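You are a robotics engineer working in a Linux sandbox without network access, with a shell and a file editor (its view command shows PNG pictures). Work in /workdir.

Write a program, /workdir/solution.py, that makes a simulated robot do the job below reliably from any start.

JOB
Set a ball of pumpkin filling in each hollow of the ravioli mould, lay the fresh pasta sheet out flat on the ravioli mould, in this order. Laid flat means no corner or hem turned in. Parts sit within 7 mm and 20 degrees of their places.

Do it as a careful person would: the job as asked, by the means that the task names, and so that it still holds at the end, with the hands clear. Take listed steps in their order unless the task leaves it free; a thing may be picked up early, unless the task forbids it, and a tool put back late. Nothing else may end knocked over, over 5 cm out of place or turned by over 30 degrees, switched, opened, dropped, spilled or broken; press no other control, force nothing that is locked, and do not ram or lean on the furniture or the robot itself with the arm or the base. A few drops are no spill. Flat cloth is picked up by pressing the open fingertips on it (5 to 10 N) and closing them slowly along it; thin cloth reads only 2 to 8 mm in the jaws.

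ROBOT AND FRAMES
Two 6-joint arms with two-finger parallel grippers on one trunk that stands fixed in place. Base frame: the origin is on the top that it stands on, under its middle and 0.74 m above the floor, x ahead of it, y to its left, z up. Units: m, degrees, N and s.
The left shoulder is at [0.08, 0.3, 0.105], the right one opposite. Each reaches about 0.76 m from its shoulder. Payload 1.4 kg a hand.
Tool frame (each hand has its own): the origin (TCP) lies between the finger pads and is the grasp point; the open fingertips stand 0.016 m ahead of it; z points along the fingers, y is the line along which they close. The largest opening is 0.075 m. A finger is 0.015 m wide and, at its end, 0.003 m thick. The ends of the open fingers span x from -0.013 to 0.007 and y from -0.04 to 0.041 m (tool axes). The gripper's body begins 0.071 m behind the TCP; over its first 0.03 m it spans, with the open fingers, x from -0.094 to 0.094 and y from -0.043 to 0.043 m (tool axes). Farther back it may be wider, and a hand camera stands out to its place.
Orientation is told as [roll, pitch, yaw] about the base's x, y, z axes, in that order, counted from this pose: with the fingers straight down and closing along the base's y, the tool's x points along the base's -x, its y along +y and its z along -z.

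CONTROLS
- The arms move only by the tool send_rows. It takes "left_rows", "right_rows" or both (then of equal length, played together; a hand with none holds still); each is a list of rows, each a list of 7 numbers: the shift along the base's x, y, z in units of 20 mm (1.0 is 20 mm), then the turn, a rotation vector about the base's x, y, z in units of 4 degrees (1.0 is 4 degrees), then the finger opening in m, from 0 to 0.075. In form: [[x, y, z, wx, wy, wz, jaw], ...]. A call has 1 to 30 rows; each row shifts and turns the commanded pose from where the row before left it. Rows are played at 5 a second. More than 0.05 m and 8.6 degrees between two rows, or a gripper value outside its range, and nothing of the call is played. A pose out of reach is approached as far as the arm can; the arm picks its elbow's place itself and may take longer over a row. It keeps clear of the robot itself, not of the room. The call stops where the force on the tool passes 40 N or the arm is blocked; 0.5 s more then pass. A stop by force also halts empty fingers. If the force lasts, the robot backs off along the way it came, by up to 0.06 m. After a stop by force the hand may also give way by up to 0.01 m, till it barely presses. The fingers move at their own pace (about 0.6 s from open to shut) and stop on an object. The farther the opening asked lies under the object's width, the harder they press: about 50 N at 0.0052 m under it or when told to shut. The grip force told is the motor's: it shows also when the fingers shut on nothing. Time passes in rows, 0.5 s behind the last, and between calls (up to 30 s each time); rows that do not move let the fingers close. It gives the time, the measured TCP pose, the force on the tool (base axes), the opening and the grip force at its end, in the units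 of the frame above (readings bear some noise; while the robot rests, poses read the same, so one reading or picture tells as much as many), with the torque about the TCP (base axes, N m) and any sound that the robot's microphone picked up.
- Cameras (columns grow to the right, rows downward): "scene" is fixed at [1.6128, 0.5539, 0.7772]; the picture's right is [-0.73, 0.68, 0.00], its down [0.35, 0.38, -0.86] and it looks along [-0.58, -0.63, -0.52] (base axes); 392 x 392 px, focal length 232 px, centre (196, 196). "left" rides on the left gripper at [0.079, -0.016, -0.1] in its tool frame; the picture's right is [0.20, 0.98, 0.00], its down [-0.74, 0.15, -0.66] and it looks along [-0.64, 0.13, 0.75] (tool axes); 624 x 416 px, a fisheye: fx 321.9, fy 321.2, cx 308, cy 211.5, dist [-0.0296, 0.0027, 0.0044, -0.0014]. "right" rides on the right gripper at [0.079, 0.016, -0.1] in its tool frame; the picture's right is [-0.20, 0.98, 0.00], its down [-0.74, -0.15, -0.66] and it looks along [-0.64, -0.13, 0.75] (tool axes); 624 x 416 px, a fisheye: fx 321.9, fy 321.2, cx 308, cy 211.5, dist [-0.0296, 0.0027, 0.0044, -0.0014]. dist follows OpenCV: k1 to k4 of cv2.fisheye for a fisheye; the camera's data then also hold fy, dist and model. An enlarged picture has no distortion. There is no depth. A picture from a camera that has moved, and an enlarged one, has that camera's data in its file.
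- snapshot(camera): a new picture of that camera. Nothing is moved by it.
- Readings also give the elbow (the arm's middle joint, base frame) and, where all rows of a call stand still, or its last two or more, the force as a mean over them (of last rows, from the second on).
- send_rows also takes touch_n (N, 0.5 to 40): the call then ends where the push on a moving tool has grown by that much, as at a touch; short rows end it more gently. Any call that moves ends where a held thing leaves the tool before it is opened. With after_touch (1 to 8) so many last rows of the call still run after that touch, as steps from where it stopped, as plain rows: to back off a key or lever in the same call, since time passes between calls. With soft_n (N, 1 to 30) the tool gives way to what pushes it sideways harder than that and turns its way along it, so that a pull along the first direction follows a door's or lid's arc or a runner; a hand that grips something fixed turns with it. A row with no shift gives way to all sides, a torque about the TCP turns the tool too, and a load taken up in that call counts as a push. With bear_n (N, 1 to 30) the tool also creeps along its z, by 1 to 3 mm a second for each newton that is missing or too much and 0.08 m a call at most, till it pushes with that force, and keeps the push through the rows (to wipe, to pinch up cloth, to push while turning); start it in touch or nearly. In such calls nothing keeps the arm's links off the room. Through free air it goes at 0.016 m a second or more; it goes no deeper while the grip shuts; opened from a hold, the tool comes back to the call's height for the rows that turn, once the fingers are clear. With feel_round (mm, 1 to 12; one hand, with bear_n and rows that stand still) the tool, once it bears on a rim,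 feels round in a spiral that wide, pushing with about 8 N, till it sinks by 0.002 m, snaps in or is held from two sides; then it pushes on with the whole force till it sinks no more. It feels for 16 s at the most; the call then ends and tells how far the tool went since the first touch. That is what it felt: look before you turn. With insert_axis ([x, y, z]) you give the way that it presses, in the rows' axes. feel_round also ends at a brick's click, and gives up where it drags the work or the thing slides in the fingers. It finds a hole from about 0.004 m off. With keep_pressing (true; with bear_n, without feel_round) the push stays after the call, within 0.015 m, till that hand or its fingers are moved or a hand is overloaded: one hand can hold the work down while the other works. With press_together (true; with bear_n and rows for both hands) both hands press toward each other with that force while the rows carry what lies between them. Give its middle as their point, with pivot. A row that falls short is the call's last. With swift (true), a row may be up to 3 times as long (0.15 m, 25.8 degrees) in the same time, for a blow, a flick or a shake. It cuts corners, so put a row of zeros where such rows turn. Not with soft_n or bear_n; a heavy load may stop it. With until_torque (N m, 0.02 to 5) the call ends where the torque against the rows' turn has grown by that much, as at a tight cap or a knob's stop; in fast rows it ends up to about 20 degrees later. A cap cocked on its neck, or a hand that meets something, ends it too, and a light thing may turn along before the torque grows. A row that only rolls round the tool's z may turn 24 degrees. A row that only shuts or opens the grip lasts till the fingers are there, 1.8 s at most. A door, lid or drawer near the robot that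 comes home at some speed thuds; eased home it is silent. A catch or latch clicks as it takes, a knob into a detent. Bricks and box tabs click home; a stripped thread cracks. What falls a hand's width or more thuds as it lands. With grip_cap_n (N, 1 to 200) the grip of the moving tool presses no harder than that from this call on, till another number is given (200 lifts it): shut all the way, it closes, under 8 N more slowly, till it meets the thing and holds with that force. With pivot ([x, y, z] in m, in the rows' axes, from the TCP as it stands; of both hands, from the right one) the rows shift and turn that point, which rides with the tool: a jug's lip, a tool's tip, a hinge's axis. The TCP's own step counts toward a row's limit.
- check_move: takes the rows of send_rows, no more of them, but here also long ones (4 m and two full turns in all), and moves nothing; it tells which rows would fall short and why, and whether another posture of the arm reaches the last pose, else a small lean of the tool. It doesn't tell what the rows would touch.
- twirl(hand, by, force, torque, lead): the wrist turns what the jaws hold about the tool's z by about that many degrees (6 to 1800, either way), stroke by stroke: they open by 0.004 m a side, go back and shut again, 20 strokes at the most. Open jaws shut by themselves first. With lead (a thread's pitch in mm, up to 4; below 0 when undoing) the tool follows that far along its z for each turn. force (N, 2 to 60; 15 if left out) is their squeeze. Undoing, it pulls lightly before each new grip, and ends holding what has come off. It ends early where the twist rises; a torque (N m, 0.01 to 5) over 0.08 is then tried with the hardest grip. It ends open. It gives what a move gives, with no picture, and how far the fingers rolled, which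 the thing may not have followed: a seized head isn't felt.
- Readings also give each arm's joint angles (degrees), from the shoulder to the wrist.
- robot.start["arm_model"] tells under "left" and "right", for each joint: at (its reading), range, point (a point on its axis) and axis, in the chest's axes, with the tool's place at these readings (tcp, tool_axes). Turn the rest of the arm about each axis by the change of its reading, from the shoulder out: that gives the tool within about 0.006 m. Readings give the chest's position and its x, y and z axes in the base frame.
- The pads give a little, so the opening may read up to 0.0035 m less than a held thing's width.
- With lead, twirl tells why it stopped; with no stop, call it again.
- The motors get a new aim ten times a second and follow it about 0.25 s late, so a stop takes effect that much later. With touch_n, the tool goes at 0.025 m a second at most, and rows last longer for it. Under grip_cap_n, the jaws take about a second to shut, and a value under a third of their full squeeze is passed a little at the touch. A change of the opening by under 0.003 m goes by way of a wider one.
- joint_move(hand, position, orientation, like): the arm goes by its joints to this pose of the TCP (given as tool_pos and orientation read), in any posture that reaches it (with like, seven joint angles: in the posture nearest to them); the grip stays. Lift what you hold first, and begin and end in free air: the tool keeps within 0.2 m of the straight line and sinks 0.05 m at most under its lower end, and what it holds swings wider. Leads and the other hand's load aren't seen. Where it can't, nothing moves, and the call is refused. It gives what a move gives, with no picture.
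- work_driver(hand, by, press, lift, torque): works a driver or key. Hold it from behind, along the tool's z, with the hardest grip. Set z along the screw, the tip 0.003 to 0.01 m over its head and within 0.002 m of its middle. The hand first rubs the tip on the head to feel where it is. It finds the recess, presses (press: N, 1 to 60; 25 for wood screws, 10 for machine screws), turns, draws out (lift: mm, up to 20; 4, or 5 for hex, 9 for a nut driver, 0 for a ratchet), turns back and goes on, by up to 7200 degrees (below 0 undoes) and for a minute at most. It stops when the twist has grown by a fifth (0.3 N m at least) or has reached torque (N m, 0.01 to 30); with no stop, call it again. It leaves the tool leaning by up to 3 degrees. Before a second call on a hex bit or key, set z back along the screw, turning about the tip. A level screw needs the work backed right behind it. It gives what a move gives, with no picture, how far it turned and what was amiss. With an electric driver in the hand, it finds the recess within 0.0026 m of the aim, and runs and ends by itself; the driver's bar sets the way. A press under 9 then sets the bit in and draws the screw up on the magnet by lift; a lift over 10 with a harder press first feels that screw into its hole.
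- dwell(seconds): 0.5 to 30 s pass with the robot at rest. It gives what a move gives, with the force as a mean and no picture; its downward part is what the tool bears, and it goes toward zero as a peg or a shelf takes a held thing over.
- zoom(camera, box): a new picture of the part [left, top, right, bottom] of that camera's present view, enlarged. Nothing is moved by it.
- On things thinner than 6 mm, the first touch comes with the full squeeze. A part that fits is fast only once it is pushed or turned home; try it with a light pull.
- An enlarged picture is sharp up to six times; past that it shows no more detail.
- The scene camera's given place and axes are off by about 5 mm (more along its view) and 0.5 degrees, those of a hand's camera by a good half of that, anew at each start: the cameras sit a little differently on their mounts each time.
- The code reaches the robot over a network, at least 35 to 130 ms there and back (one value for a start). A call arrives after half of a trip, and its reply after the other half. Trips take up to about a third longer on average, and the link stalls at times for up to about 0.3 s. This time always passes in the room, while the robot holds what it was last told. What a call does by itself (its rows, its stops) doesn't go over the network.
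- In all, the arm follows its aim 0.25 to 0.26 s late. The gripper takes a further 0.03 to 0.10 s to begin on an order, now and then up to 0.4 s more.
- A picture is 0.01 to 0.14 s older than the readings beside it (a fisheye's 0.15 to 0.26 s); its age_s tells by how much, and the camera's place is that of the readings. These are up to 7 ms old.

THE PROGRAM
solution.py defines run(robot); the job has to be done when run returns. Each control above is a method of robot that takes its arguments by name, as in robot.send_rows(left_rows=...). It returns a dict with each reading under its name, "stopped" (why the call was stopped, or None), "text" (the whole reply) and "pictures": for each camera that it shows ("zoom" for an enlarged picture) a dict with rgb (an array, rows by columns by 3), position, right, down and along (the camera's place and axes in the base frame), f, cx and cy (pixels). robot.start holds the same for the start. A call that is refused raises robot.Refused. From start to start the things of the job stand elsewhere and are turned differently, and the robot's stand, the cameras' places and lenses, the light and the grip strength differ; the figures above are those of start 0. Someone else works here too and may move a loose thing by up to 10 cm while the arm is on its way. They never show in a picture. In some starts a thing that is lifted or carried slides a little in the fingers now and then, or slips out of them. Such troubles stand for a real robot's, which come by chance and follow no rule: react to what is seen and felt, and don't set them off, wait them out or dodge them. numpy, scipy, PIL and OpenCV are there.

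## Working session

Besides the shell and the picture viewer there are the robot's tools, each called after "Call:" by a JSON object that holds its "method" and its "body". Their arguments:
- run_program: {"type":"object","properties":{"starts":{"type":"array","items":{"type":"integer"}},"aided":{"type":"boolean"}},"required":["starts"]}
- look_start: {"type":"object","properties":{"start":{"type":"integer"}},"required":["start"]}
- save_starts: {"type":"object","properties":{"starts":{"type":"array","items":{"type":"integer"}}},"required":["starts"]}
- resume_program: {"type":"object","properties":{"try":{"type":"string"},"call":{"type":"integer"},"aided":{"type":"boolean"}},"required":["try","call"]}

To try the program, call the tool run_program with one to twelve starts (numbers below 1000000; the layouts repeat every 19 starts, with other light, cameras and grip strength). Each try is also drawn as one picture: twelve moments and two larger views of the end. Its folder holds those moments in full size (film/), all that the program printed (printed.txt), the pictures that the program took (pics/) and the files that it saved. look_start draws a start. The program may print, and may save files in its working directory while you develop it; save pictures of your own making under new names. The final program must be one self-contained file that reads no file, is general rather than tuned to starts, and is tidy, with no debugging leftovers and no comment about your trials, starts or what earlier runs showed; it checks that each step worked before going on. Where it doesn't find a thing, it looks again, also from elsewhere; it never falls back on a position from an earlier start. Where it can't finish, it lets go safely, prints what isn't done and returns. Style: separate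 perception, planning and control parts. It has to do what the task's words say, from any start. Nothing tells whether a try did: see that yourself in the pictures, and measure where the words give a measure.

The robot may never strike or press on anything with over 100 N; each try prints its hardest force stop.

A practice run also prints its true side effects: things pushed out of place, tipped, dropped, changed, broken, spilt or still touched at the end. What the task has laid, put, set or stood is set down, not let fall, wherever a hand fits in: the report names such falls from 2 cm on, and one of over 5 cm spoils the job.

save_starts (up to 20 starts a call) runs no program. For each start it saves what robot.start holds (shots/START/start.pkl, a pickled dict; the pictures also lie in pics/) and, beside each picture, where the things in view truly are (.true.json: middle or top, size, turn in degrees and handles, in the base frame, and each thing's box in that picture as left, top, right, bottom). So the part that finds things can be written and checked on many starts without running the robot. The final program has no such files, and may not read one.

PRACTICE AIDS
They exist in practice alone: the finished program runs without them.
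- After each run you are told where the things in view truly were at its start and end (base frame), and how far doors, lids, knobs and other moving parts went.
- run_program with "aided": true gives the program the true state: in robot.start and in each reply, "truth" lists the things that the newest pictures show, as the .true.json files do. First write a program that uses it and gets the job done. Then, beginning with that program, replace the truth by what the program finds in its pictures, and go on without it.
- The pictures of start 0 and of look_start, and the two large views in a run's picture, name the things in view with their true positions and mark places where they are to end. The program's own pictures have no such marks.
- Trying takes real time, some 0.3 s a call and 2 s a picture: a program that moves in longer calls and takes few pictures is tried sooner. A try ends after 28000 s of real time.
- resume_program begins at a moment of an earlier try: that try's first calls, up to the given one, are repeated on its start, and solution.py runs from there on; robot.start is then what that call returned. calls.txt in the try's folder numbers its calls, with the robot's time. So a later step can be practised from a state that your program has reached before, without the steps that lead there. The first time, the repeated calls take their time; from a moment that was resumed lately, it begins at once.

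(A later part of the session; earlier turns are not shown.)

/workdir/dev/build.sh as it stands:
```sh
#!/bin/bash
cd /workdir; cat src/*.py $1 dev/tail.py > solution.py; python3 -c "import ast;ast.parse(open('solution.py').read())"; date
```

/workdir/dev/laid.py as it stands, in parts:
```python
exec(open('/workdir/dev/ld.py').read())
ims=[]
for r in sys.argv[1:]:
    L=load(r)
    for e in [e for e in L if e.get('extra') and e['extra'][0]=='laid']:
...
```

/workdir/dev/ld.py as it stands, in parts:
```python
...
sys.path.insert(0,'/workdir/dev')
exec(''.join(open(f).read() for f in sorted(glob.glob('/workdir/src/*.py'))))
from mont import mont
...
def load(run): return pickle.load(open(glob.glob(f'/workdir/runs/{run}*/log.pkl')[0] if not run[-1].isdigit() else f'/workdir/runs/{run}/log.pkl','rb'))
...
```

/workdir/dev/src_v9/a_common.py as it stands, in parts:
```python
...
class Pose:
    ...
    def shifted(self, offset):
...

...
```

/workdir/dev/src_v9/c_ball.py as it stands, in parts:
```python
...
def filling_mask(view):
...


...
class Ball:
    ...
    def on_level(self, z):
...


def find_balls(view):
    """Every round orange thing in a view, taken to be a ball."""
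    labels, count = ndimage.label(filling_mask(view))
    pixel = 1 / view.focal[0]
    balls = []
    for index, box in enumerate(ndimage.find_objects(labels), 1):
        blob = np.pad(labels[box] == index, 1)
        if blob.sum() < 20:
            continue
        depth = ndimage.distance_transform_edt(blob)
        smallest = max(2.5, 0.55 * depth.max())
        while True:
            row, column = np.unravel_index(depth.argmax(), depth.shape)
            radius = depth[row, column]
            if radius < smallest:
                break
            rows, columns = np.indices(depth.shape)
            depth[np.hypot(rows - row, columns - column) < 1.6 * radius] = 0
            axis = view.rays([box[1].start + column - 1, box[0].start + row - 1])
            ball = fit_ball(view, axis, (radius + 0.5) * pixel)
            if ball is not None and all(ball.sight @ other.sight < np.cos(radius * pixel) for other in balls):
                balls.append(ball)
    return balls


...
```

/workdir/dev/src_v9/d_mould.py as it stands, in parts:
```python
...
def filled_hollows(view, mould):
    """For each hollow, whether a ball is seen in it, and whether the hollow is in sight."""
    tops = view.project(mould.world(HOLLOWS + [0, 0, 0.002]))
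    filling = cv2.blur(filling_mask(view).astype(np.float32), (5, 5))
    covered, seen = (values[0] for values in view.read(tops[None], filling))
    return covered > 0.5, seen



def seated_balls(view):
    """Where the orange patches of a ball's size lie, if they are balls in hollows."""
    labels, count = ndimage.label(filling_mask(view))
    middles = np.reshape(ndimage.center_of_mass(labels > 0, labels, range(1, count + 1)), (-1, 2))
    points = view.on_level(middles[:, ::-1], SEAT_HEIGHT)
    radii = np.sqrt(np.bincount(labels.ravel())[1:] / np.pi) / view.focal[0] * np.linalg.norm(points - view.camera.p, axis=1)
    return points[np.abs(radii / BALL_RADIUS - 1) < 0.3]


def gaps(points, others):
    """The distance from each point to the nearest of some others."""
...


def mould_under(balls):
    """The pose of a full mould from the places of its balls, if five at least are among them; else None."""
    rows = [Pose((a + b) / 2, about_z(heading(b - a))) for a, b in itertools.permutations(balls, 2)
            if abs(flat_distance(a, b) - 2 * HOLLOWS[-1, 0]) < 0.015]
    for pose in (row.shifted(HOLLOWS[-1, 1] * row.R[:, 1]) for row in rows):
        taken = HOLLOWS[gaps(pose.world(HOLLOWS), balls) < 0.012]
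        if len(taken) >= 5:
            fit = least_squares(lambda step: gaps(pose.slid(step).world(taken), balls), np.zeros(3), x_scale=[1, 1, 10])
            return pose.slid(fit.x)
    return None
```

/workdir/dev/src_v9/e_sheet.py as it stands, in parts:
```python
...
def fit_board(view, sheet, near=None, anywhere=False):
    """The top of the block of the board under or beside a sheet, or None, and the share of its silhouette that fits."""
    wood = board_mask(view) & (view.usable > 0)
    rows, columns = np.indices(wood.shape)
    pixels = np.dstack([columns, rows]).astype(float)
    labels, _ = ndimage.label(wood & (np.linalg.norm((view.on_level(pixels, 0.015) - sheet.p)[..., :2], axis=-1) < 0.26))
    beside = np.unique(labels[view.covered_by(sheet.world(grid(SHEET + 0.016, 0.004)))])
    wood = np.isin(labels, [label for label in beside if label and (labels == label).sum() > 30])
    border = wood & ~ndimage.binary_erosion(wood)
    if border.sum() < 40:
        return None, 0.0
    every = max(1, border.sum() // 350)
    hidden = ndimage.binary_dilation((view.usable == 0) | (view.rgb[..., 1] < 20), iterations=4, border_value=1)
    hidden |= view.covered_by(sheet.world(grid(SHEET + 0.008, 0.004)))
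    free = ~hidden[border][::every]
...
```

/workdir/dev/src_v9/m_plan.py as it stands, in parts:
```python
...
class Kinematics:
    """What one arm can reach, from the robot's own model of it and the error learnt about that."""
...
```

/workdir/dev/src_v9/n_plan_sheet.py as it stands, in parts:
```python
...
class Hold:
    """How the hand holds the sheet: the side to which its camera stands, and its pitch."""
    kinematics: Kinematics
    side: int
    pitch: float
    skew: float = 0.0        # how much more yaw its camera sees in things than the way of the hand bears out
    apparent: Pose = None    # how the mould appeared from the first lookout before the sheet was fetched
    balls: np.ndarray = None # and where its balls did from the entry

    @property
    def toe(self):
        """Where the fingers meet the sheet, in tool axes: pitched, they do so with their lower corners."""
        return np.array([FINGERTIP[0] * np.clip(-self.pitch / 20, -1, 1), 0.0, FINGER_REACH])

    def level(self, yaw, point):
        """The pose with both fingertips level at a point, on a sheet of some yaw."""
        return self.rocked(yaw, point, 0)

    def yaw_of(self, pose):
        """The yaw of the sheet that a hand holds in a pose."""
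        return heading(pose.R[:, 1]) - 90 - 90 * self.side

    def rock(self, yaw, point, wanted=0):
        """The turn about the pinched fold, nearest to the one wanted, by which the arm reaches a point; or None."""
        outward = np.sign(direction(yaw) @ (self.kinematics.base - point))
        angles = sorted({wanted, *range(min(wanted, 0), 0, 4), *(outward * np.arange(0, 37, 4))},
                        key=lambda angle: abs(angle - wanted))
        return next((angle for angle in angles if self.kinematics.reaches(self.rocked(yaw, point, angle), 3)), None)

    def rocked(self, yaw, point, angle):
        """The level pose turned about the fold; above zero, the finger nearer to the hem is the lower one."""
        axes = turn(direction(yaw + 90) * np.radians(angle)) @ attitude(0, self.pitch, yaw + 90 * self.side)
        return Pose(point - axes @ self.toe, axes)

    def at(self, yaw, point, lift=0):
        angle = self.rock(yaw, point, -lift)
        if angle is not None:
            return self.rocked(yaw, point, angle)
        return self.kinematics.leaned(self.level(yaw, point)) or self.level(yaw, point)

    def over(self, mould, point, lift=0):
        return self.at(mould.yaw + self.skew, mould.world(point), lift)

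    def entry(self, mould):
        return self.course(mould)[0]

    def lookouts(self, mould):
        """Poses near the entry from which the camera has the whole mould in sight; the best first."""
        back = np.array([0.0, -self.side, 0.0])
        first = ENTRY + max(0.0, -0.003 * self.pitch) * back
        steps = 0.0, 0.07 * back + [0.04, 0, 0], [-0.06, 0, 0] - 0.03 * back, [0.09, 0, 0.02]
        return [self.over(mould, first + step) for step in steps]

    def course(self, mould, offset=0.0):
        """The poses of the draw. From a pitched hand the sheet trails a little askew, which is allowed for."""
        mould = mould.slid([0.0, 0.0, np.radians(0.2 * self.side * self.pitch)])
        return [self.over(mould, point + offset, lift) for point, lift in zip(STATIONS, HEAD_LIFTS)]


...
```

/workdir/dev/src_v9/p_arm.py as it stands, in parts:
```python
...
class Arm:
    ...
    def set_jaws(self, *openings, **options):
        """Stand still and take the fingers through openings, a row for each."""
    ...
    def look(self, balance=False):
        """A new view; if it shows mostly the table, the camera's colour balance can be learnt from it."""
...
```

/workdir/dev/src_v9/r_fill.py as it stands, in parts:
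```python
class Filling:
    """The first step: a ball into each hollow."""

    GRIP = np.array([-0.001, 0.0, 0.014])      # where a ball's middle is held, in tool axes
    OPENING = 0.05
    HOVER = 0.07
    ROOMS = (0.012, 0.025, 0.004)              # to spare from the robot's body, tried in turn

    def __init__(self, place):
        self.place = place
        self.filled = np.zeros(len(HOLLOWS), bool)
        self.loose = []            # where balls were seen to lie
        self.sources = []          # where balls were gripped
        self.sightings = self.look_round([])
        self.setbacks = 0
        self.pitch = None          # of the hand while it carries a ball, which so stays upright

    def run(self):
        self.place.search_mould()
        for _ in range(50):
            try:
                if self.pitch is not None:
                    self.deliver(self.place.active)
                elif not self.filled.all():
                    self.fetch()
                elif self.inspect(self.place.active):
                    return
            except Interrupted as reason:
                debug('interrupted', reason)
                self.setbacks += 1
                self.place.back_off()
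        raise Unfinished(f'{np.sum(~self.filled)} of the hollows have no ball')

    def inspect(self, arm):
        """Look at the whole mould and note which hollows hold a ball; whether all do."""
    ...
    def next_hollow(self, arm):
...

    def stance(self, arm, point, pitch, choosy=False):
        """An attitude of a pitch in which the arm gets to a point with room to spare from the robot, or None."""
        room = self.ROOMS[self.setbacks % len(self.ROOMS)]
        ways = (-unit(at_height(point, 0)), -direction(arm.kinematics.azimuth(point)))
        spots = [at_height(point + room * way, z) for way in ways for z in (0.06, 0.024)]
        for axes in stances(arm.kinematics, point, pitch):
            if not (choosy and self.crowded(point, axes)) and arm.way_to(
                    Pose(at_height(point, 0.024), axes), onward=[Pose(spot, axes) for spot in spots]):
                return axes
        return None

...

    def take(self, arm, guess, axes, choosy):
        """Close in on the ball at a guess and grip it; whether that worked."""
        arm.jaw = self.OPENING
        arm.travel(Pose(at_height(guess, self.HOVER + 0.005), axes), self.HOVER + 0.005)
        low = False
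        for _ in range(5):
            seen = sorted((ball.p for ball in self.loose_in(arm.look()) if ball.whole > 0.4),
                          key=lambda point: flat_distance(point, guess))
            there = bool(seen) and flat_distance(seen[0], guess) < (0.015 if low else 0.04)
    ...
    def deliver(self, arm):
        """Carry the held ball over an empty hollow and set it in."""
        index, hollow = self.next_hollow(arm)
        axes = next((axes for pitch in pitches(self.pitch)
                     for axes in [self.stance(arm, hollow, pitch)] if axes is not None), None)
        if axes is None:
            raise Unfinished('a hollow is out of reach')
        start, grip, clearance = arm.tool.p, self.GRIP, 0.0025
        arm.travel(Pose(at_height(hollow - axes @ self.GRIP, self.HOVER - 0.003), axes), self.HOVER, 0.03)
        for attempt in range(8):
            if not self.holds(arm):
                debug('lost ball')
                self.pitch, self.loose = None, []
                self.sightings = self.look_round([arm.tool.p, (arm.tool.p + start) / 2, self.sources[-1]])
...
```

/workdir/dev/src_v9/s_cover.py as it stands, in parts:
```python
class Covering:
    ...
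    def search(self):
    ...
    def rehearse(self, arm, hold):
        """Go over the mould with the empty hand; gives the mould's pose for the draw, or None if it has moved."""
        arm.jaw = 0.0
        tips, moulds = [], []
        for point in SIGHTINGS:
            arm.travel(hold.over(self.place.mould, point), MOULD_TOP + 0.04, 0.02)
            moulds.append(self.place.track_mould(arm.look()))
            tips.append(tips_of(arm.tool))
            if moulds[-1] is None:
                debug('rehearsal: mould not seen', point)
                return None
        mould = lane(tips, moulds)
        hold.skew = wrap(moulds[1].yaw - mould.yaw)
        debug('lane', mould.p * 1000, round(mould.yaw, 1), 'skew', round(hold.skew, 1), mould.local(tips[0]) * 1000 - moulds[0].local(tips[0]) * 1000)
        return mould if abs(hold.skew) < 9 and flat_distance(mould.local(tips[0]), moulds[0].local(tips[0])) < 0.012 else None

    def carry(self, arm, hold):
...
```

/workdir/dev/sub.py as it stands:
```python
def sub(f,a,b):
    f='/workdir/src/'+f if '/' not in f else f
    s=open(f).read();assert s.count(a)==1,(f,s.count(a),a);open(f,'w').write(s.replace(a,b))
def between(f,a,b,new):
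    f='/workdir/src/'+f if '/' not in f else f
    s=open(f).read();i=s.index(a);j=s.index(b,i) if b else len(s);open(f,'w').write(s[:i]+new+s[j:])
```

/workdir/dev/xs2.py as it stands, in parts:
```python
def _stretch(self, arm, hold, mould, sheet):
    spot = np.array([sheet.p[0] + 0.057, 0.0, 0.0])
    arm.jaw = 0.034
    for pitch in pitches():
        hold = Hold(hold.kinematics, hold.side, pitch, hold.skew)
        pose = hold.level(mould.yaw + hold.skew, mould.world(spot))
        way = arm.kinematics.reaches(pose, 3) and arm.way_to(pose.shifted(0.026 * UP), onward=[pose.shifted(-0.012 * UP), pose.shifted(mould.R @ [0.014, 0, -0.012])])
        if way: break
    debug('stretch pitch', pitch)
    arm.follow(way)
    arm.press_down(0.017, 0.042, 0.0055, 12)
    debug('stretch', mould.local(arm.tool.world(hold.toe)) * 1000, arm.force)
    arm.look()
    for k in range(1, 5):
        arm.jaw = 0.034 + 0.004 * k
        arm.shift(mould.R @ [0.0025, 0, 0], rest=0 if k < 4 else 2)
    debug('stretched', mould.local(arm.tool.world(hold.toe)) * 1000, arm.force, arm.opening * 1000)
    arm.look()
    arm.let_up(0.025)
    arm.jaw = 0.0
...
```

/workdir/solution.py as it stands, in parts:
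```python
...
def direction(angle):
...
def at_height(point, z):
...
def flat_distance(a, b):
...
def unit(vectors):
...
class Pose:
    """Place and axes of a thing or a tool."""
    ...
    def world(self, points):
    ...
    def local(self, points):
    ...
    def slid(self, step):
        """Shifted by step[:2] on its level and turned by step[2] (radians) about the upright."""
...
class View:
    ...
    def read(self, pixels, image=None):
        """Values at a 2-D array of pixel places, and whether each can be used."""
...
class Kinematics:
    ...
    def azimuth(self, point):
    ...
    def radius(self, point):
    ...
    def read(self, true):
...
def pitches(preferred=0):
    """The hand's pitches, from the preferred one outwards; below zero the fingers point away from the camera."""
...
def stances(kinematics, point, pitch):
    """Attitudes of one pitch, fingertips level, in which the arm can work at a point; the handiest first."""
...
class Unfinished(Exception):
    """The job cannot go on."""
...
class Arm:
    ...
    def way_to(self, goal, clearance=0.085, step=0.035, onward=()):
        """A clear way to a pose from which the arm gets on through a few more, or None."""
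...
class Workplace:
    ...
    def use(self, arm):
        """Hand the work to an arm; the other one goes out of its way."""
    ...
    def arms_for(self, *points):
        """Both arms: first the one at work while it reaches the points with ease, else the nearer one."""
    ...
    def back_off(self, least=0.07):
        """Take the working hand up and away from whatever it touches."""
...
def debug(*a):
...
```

```bash
cd /workdir && python3 - <<'E'
exec(open('dev/sub.py').read())
f='src/r_fill.py'
sub(f,"""    ROOMS = (0.012, 0.025, 0.004)              # to spare from the robot's body, tried in turn
""","""    ROOMS = (0.025, 0.012, 0.004)              # to spare from the robot's body
""")
sub(f,"""        self.setbacks = 0
        self.pitch""","""        self.tried = []            # the arms and pitches that have failed since a ball was last taken
        self.wary = False          # whether the most room is sought first; changes with each interrupted move
        self.pitch""")
sub(f,"""                self.setbacks += 1
                self.place.back_off()""","""                self.wary = not self.wary
                self.place.back_off()""")
between(f,"    def stance(self, arm, point, pitch, choosy=False):","    def take(self, arm, guess, axes, choosy):",'''    @property
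    def rooms(self):
        return self.ROOMS if self.wary else self.ROOMS[1:]

    def stance(self, arm, point, pitch, room, crowded=None):
        """An attitude of a pitch in which the arm gets to a point with room to spare from the robot, or None."""
        ways = (-unit(at_height(point, 0)), -direction(arm.kinematics.azimuth(point)))
        spots = [at_height(point + room * way, z) for way in ways for z in (0.06, 0.024)]
        for axes in stances(arm.kinematics, point, pitch):
            if crowded in (None, self.crowded(point, axes)) and arm.way_to(
                    Pose(at_height(point, 0.024), axes), onward=[Pose(spot, axes) for spot in spots]):
                return axes
        return None

    def fetch(self):
        """Take a loose ball, with an arm and at a pitch that serve for setting it down too."""
        self.loose = self.loose or next(self.sightings, [])
        if not self.loose:
            if self.inspect(self.place.arms_for(self.place.mould.p)[0]):
                return
            raise Unfinished(f'no ball was found for {np.sum(~self.filled)} of the hollows')
        middle = np.median(self.sources or self.loose, 0)
        arms = self.place.arms_for(middle, self.place.mould.p)
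        self.loose.sort(key=lambda point: (flat_distance(point, middle) > 0.25, arms[0].kinematics.radius(point)))
        guess = self.loose[0]
        for arm in sorted(arms, key=lambda arm: sum(arm is other for other, _ in self.tried) // 4):
            self.place.use(arm)
            if not arm.pose_errors and self.inspect(arm):
                return
            hollow = self.next_hollow(arm)[1]
            for crowded, room, pitch in itertools.product((False, True), self.rooms, pitches()):
                if (arm, pitch) in self.tried or next(stances(arm.kinematics, hollow, pitch), None) is None:
                    continue
                axes = self.stance(arm, guess, pitch, room, crowded)
                if axes is not None and self.stance(arm, hollow, pitch, room) is not None:
                    self.tried.append((arm, pitch))
                    if room < 0.01 or crowded: debug('tight', room, crowded, arm.side, pitch)
                    if self.take(arm, guess, axes, choosy=not crowded):
                        self.pitch, self.tried = pitch, []
                    if self.pitch is None: debug('take failed', arm.side, guess * 1000, 'pitch', pitch, round(arm.opening * 1000, 1))
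                    return
        debug('no stance', guess * 1000)
        self.loose.pop(0)
        self.tried = []

''')
sub(f,"""        axes = next((axes for pitch in pitches(self.pitch)
                     for axes in [self.stance(arm, hollow, pitch)] if axes is not None), None)
""","""        options = (self.stance(arm, hollow, pitch, room) for pitch in pitches(self.pitch) for room in self.rooms)
        axes = next((option for option in options if option is not None), None)
""")
sub('src/c_ball.py',"    labels, count = ndimage.label(filling_mask(view))\n    pixel","    labels, _ = ndimage.label(filling_mask(view))\n    pixel")
sub('src/d_mould.py',"    return covered > 0.5, seen\n\n\n\n","    return covered > 0.5, seen\n\n\n")
sub('src/d_mould.py',"""    radii = np.sqrt(np.bincount(labels.ravel())[1:] / np.pi) / view.focal[0] * np.linalg.norm(points - view.camera.p, axis=1)
""","""    distances = np.linalg.norm(points - view.camera.p, axis=1)
    radii = np.sqrt(np.bincount(labels.ravel())[1:] / np.pi) / view.focal[0] * distances
""")
sub('src/d_mould.py',"""            fit = least_squares(lambda step: gaps(pose.slid(step).world(taken), balls), np.zeros(3), x_scale=[1, 1, 10])
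""","""            fit = least_squares(lambda step: gaps(pose.slid(step).world(taken), balls), np.zeros(3),
                                x_scale=[1, 1, 10])
""")
sub('src/e_sheet.py',"""    labels, _ = ndimage.label(wood & (np.linalg.norm((view.on_level(pixels, 0.015) - sheet.p)[..., :2], axis=-1) < 0.26))
""","""    nearby = np.linalg.norm((view.on_level(pixels, 0.015) - sheet.p)[..., :2], axis=-1) < 0.26
    labels, _ = ndimage.label(wood & nearby)
""")
sub('src/n_plan_sheet.py',"""    skew: float = 0.0        # how much more yaw its camera sees in things than the way of the hand bears out
    apparent: Pose = None    # how the mould appeared from the first lookout before the sheet was fetched
    balls: np.ndarray = None # and where its balls did from the entry
""","""    skew: float = 0.0           # how much more yaw its camera sees in things than the way of the hand bears out
    apparent: Pose = None       # how the mould appeared from the first lookout before the sheet was fetched
    balls: np.ndarray = None    # and where its balls did from the entry
""")
sub('src/s_cover.py',"""        return mould if abs(hold.skew) < 9 and flat_distance(mould.local(tips[0]), moulds[0].local(tips[0])) < 0.012 else None
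""","""        agreed = flat_distance(mould.local(tips[0]), moulds[0].local(tips[0])) < 0.012
        return mould if agreed and abs(hold.skew) < 9 else None
""")
E
cat > dev/final.py <<'E'
import glob,re,ast,sys
text=''.join(open(f).read() for f in sorted(glob.glob('/workdir/src/*.py')))
text=re.sub(r'except Interrupted as reason:\n\s*debug\(.*\n','except Interrupted:\n',text)
text=''.join(l for l in text.splitlines(True) if not re.match(r'\s*(if .*: )?(debug|keep)\(',l))
text=re.sub(r'\n+(# [-=]{5})',r'\n\n\n\1',text)
text=re.sub(r'\n{4,}','\n\n\n',text)
ast.parse(text)
assert not re.search(r'debug|true_|truth|[^_]keep\(',text)
open(sys.argv[1] if len(sys.argv)>1 else '/workdir/solution.py','w').write(text)
for i,l in enumerate(text.split('\n'),1):
    if len(l)>120: print('long',i,len(l),l.strip()[:60])
print(text.count('\n'),'lines')
E
python3 dev/final.py /tmp/final.py; python3 -m pyflakes /tmp/final.py 2>&1 | head; python3 -m pycodestyle --max-line-length=120 /tmp/final.py 2>&1 | head; sed -n 84,125p src/r_fill.py | cut -c1-130
```

```text
python3.13: No module named pyflakes
python3.13: No module named pycodestyle
        ways = (-unit(at_height(point, 0)), -direction(arm.kinematics.azimuth(point)))
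        spots = [at_height(point + room * way, z) for way in ways for z in (0.06, 0.024)]
        for axes in stances(arm.kinematics, point, pitch):
            if crowded in (None, self.crowded(point, axes)) and arm.way_to(
                    Pose(at_height(point, 0.024), axes), onward=[Pose(spot, axes) for spot in spots]):
                return axes
        return None

    def fetch(self):
        """Take a loose ball, with an arm and at a pitch that serve for setting it down too."""
        self.loose = self.loose or next(self.sightings, [])
        if not self.loose:
            if self.inspect(self.place.arms_for(self.place.mould.p)[0]):
                return
            raise Unfinished(f'no ball was found for {np.sum(~self.filled)} of the hollows')
        middle = np.median(self.sources or self.loose, 0)
        arms = self.place.arms_for(middle, self.place.mould.p)
        self.loose.sort(key=lambda point: (flat_distance(point, middle) > 0.25, arms[0].kinematics.radius(point)))
        guess = self.loose[0]
        for arm in sorted(arms, key=lambda arm: sum(arm is other for other, _ in self.tried) // 4):
            self.place.use(arm)
            if not arm.pose_errors and self.inspect(arm):
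                return
            hollow = self.next_hollow(arm)[1]
            for crowded, room, pitch in itertools.product((False, True), self.rooms, pitches()):
                if (arm, pitch) in self.tried or next(stances(arm.kinematics, hollow, pitch), None) is None:
                    continue
                axes = self.stance(arm, guess, pitch, room, crowded)
                if axes is not None and self.stance(arm, hollow, pitch, room) is not None:
                    self.tried.append((arm, pitch))
                    if room < 0.01 or crowded: debug('tight', room, crowded, arm.side, pitch)
                    if self.take(arm, guess, axes, choosy=not crowded):
                        self.pitch, self.tried = pitch, []
                    if self.pitch is None: debug('take failed', arm.side, guess * 1000, 'pitch', pitch, round(arm.opening * 1000, 
                    return
        debug('no stance', guess * 1000)
        self.loose.pop(0)
        self.tried = []

    def take(self, arm, guess, axes, choosy):
        """Close in on the ball at a guess and grip it; whether that worked."""
        arm.jaw = self.OPENINGTraceback (most recent call last):
  File "/workdir/dev/final.py", line 8, in <module>
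    assert not re.search(r'debug|true_|truth|[^_]keep\(',text)
           ^^^^^^^^^^^^^^^^^^^^^^^^^^^^^^^^^^^^^^^^^^^^^^^^^^^
AssertionError
```

```bash
cd /workdir && python3 - <<'E'
exec(open('dev/sub.py').read())
f='src/r_fill.py'
sub(f,"""            for crowded, room, pitch in itertools.product((False, True), self.rooms, pitches()):
                if (arm, pitch) in self.tried or next(stances(arm.kinematics, hollow, pitch), None) is None:
                    continue
""","""            fitting = [pitch for pitch in pitches() if next(stances(arm.kinematics, hollow, pitch), None) is not None]
            fitting.sort(key=lambda pitch: self.tried.count((arm, pitch)))
            for crowded, room, pitch in itertools.product((False, True), self.rooms, fitting):
""")
sub('dev/final.py',"debug|true_|truth|","debug|true_|'truth|")
E
python3 dev/final.py /tmp/final.py; python3 - <<'E'
import ast,re,collections
src=open('/tmp/final.py').read();t=ast.parse(src)
names=collections.Counter(re.findall(r'[A-Za-z_]\w*',src))
for n in ast.walk(t):
    if isinstance(n,(ast.FunctionDef,ast.ClassDef)) and names[n.name]<2: print('unused def',n.name)
    if isinstance(n,ast.Assign):
        for x in n.targets:
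            for y in ast.walk(x):
                if isinstance(y,ast.Name) and y.id.isupper() and names[y.id]<2: print('unused const',y.id)
                if isinstance(y,ast.Attribute) and names[y.attr]<2: print('unused attr',y.attr)
    if isinstance(n,ast.FunctionDef):
        st={x.id for x in ast.walk(n) if isinstance(x,ast.Name) and isinstance(x.ctx,ast.Store)}|{a.arg for a in n.args.args}
        ld={x.id for x in ast.walk(n) if isinstance(x,ast.Name) and isinstance(x.ctx,ast.Load)}
        u=st-ld-{'_','self'}
        if u: print(n.name,'unused',u)
E
python3 - <<'E'
exec(open('/workdir/dev/ld.py').read())
k=Kinematics(pickle.load(open('shots/0/start.pkl','rb'))['arm_model']['left'],np.array([0,0,0.105]))
for h in ([0.4,0.1,0.026],[0.46,0.15,0.026],[0.2,0.28,0.026]):
    t=time.process_time();f=[p for p in pitches() if next(stances(k,np.array(h),p),None) is not None];print(f,round(time.process_time()-t,2))
E
```

```text
[0, -4, -8, -12, -16, -20, -24, -28, -32, -36] 0.08
[-4, -8, -12, -16, -20, -24, -28, -32, -36] 0.06
[0, -4, 4, -8, 8, -12, 12, -16, 16, -20, 20, -24, 24, -28, 28, -32, 32, -36] 0.08  File "/workdir/dev/final.py", line 8
    assert not re.search(r'debug|true_|'truth|[^_]keep\(',text)
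                         ^^^^^^^^^^^^^^^^^^^^
SyntaxError: invalid syntax. Perhaps you forgot a comma?
Traceback (most recent call last):
  File "<stdin>", line 2, in <module>
FileNotFoundError: [Errno 2] No such file or directory: '/tmp/final.py'
```

```bash
cd /workdir && sed -i "s/debug|true_|'truth|/debug|true_|.truth.\\\\]|/" dev/final.py && python3 dev/final.py /tmp/final.py; cat > dev/lint.py <<'E'
import ast,re,collections,sys
src=open(sys.argv[1]).read();t=ast.parse(src)
names=collections.Counter(re.findall(r'[A-Za-z_]\w*',src))
for n in ast.walk(t):
    if isinstance(n,(ast.FunctionDef,ast.ClassDef)) and names[n.name]<2: print('unused def',n.name)
    if isinstance(n,ast.Assign):
        for x in n.targets:
            for y in ast.walk(x):
                if isinstance(y,ast.Name) and y.id.isupper() and names[y.id]<2: print('unused const',y.id)
                if isinstance(y,ast.Attribute) and names[y.attr]<2: print('unused attr',y.attr)
    if isinstance(n,ast.FunctionDef):
        st={x.id for x in ast.walk(n) if isinstance(x,ast.Name) and isinstance(x.ctx,ast.Store)}|{a.arg for a in n.args.args}
        ld={x.id for x in ast.walk(n) if isinstance(x,ast.Name) and isinstance(x.ctx,ast.Load)}
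        u=st-ld-{'_','self'}
        if u: print(n.name,'unused',u)
E
python3 dev/lint.py /tmp/final.py
python3 - <<'E'
exec(open('dev/sub.py').read())
between('dev/xs2.py',"    arm.look()\n    for k in range(1, 5):","    debug('stretched'","    arm.set_jaws(*np.linspace(arm.jaw, 0.054, 6)[1:])\n")
sub('dev/xs2.py',"    arm.look()\n    arm.let_up","    arm.let_up")
sub('dev/xs2.py',"pose.shifted(mould.R @ [0.014, 0, -0.012])","pose.shifted(mould.R @ [0.01, 0, -0.012])")
sub('dev/xs2.py',"sheet.p[0] + 0.057","sheet.p[0] + 0.061")
E
dev/build.sh "dev/xl.py dev/xs2.py"
```

```text
2006 lines
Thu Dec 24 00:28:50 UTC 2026
```

Call:
{"method": "resume_program", "body": {"try": "058_start134", "call": 274, "aided": true}}

```text
start 134: the program ran to its end; ended at 383 s after 103 calls; force stops 0; side effects: none; picture: runs/062_start134/film.png
truly, at the start (base frame, m): ravioli mould middle [0.206, 0.22, 0.013], turned -95.0 degrees; pumpkin filling ball middle [0.104, 0.591, 0.018], turned -90.0 degrees; pumpkin filling ball middle [0.102, 0.52, 0.018], turned -137.0 degrees; pumpkin filling ball middle [0.092, 0.455, 0.018], turned 102.0 degrees; pumpkin filling ball middle [0.178, 0.579, 0.018], turned 169.0 degrees; pumpkin filling ball middle [0.175, 0.516, 0.018], turned 48.0 degrees; pumpkin filling ball middle [0.165, 0.45, 0.018], turned -98.0 degrees; fresh pasta sheet middle [0.131, -0.076, 0.016], its own corners [[0.069, 0.018, 0.001], [0.07, -0.172, 0.001], [0.191, -0.166, 0.029], [0.191, 0.018, 0.032]], 95% lying open; pasta board middle [0.187, -0.112, 0.014], turned -109.0 degrees; white platter middle [0.136, 0.518, 0.006], turned -95.0 degrees
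truly, at the end (base frame, m): ravioli mould middle [0.206, 0.22, 0.013], turned -95.0 degrees; fresh pasta sheet middle [0.202, 0.222, 0.032], its own corners [[0.138, 0.312, 0.026], [0.137, 0.13, 0.027], [0.264, 0.132, 0.027], [0.263, 0.312, 0.027]], 97% lying open; ravioli mould top [0.206, 0.22, 0.026], turned -95.0 degrees; white platter middle [0.136, 0.518, 0.006], turned -95.0 degrees; pasta board middle [0.187, -0.112, 0.014], turned -109.0 degrees
```

```bash
cd /workdir && d=$(ls -d runs/06*_start134 | tail -1); grep -v -E "resync|bears" $d/dbg.txt | cut -c1-200 ; python3 dev/laid.py $(basename $d)
```

```text
[4 305s] laid [  9.3 -13.2] 8 313 RUCK TRUE [10,-12,7] [[93,59,1],[-90,39,5],[-68,-85,-8],[100,-57,1]] 0.94 top 0.048 -1,0,z21,t0
[12 316s] nudge [-31.  30.   0.] [ 0. 18.  0.]
[21 324s] laid [3.9 1.1] 4 0  TRUE [4,2,7] [[90,69,1],[-92,62,1],[-82,-65,1],[90,-52,1]] 0.96 top 0.047 
[38 324s] stretch pitch 8
[46 337s] stretch [63.5  0.5 -0.1] [ 4.6 -0.6 19.2]
[47 341s] stretched [63.6  1.6  1.7] [-0.4  0.   0.9] 53.8
[52 344s] laid [3.3 1.2] 5 0 RUCK TRUE [4,3,7] [[91,72,1],[-93,60,1],[-81,-66,1],[93,-52,1]] 0.98 top 0.044 
[69 344s] stretch pitch 8
[77 358s] stretch [62.6  1.1  0.1] [ 3.1 -0.6 18. ]
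[78 360s] stretched [60.5  4.   0.4] [ 4.  -2.3 17.8] 53.699999999999996
[83 364s] laid [4.2 1.7] 6 5  TRUE [5,4,6] [[89,77,0],[-95,60,1],[-79,-67,0],[99,-49,0]] 0.99 top 0.042 
[91 374s] nudge [-72.   0.   0.] [-6.  0.  0.]
[100 382s] laid [1.4 2.4] 5 11  TRUE [2,4,6] [[86,76,0],[-96,61,1],[-83,-65,1],[97,-49,1]] 0.97 top 0.043 
```

View /workdir/pics/m.png

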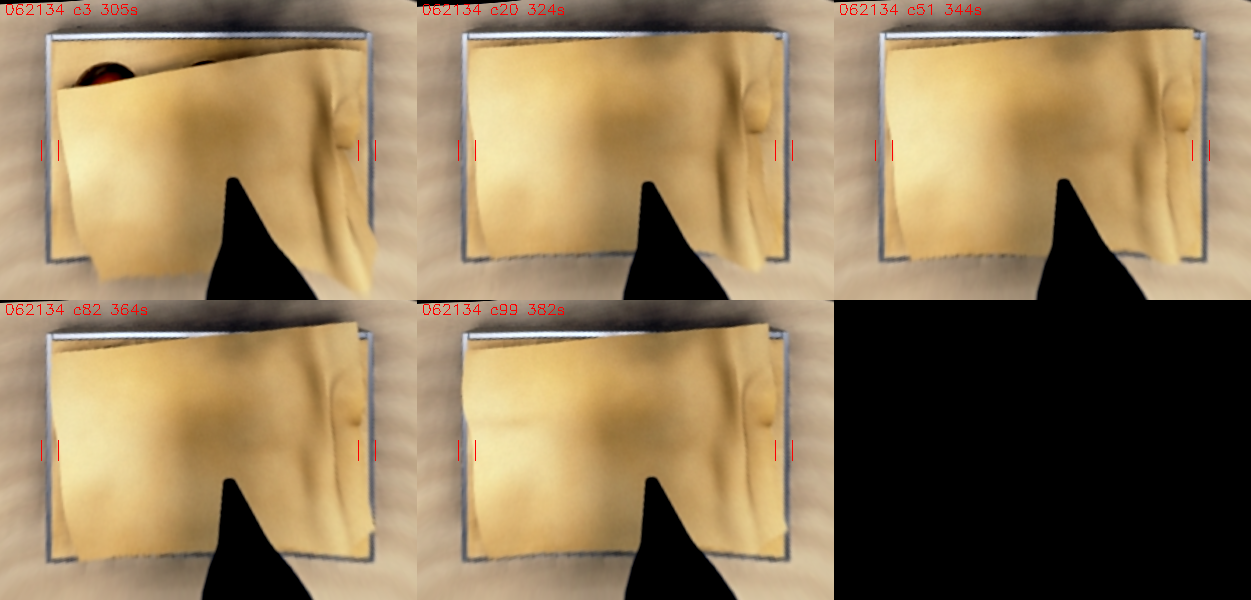

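```bash
cd /workdir && python3 dev/final.py && cp solution.py dev/final_v1.py && python3 -c "import importlib.util as u;s=u.spec_from_file_location('s','solution.py');m=u.module_from_spec(s);import sys;sys.modules['s']=m;s.loader.exec_module(m);print('ok')"
```

```text
2006 lines
ok
```

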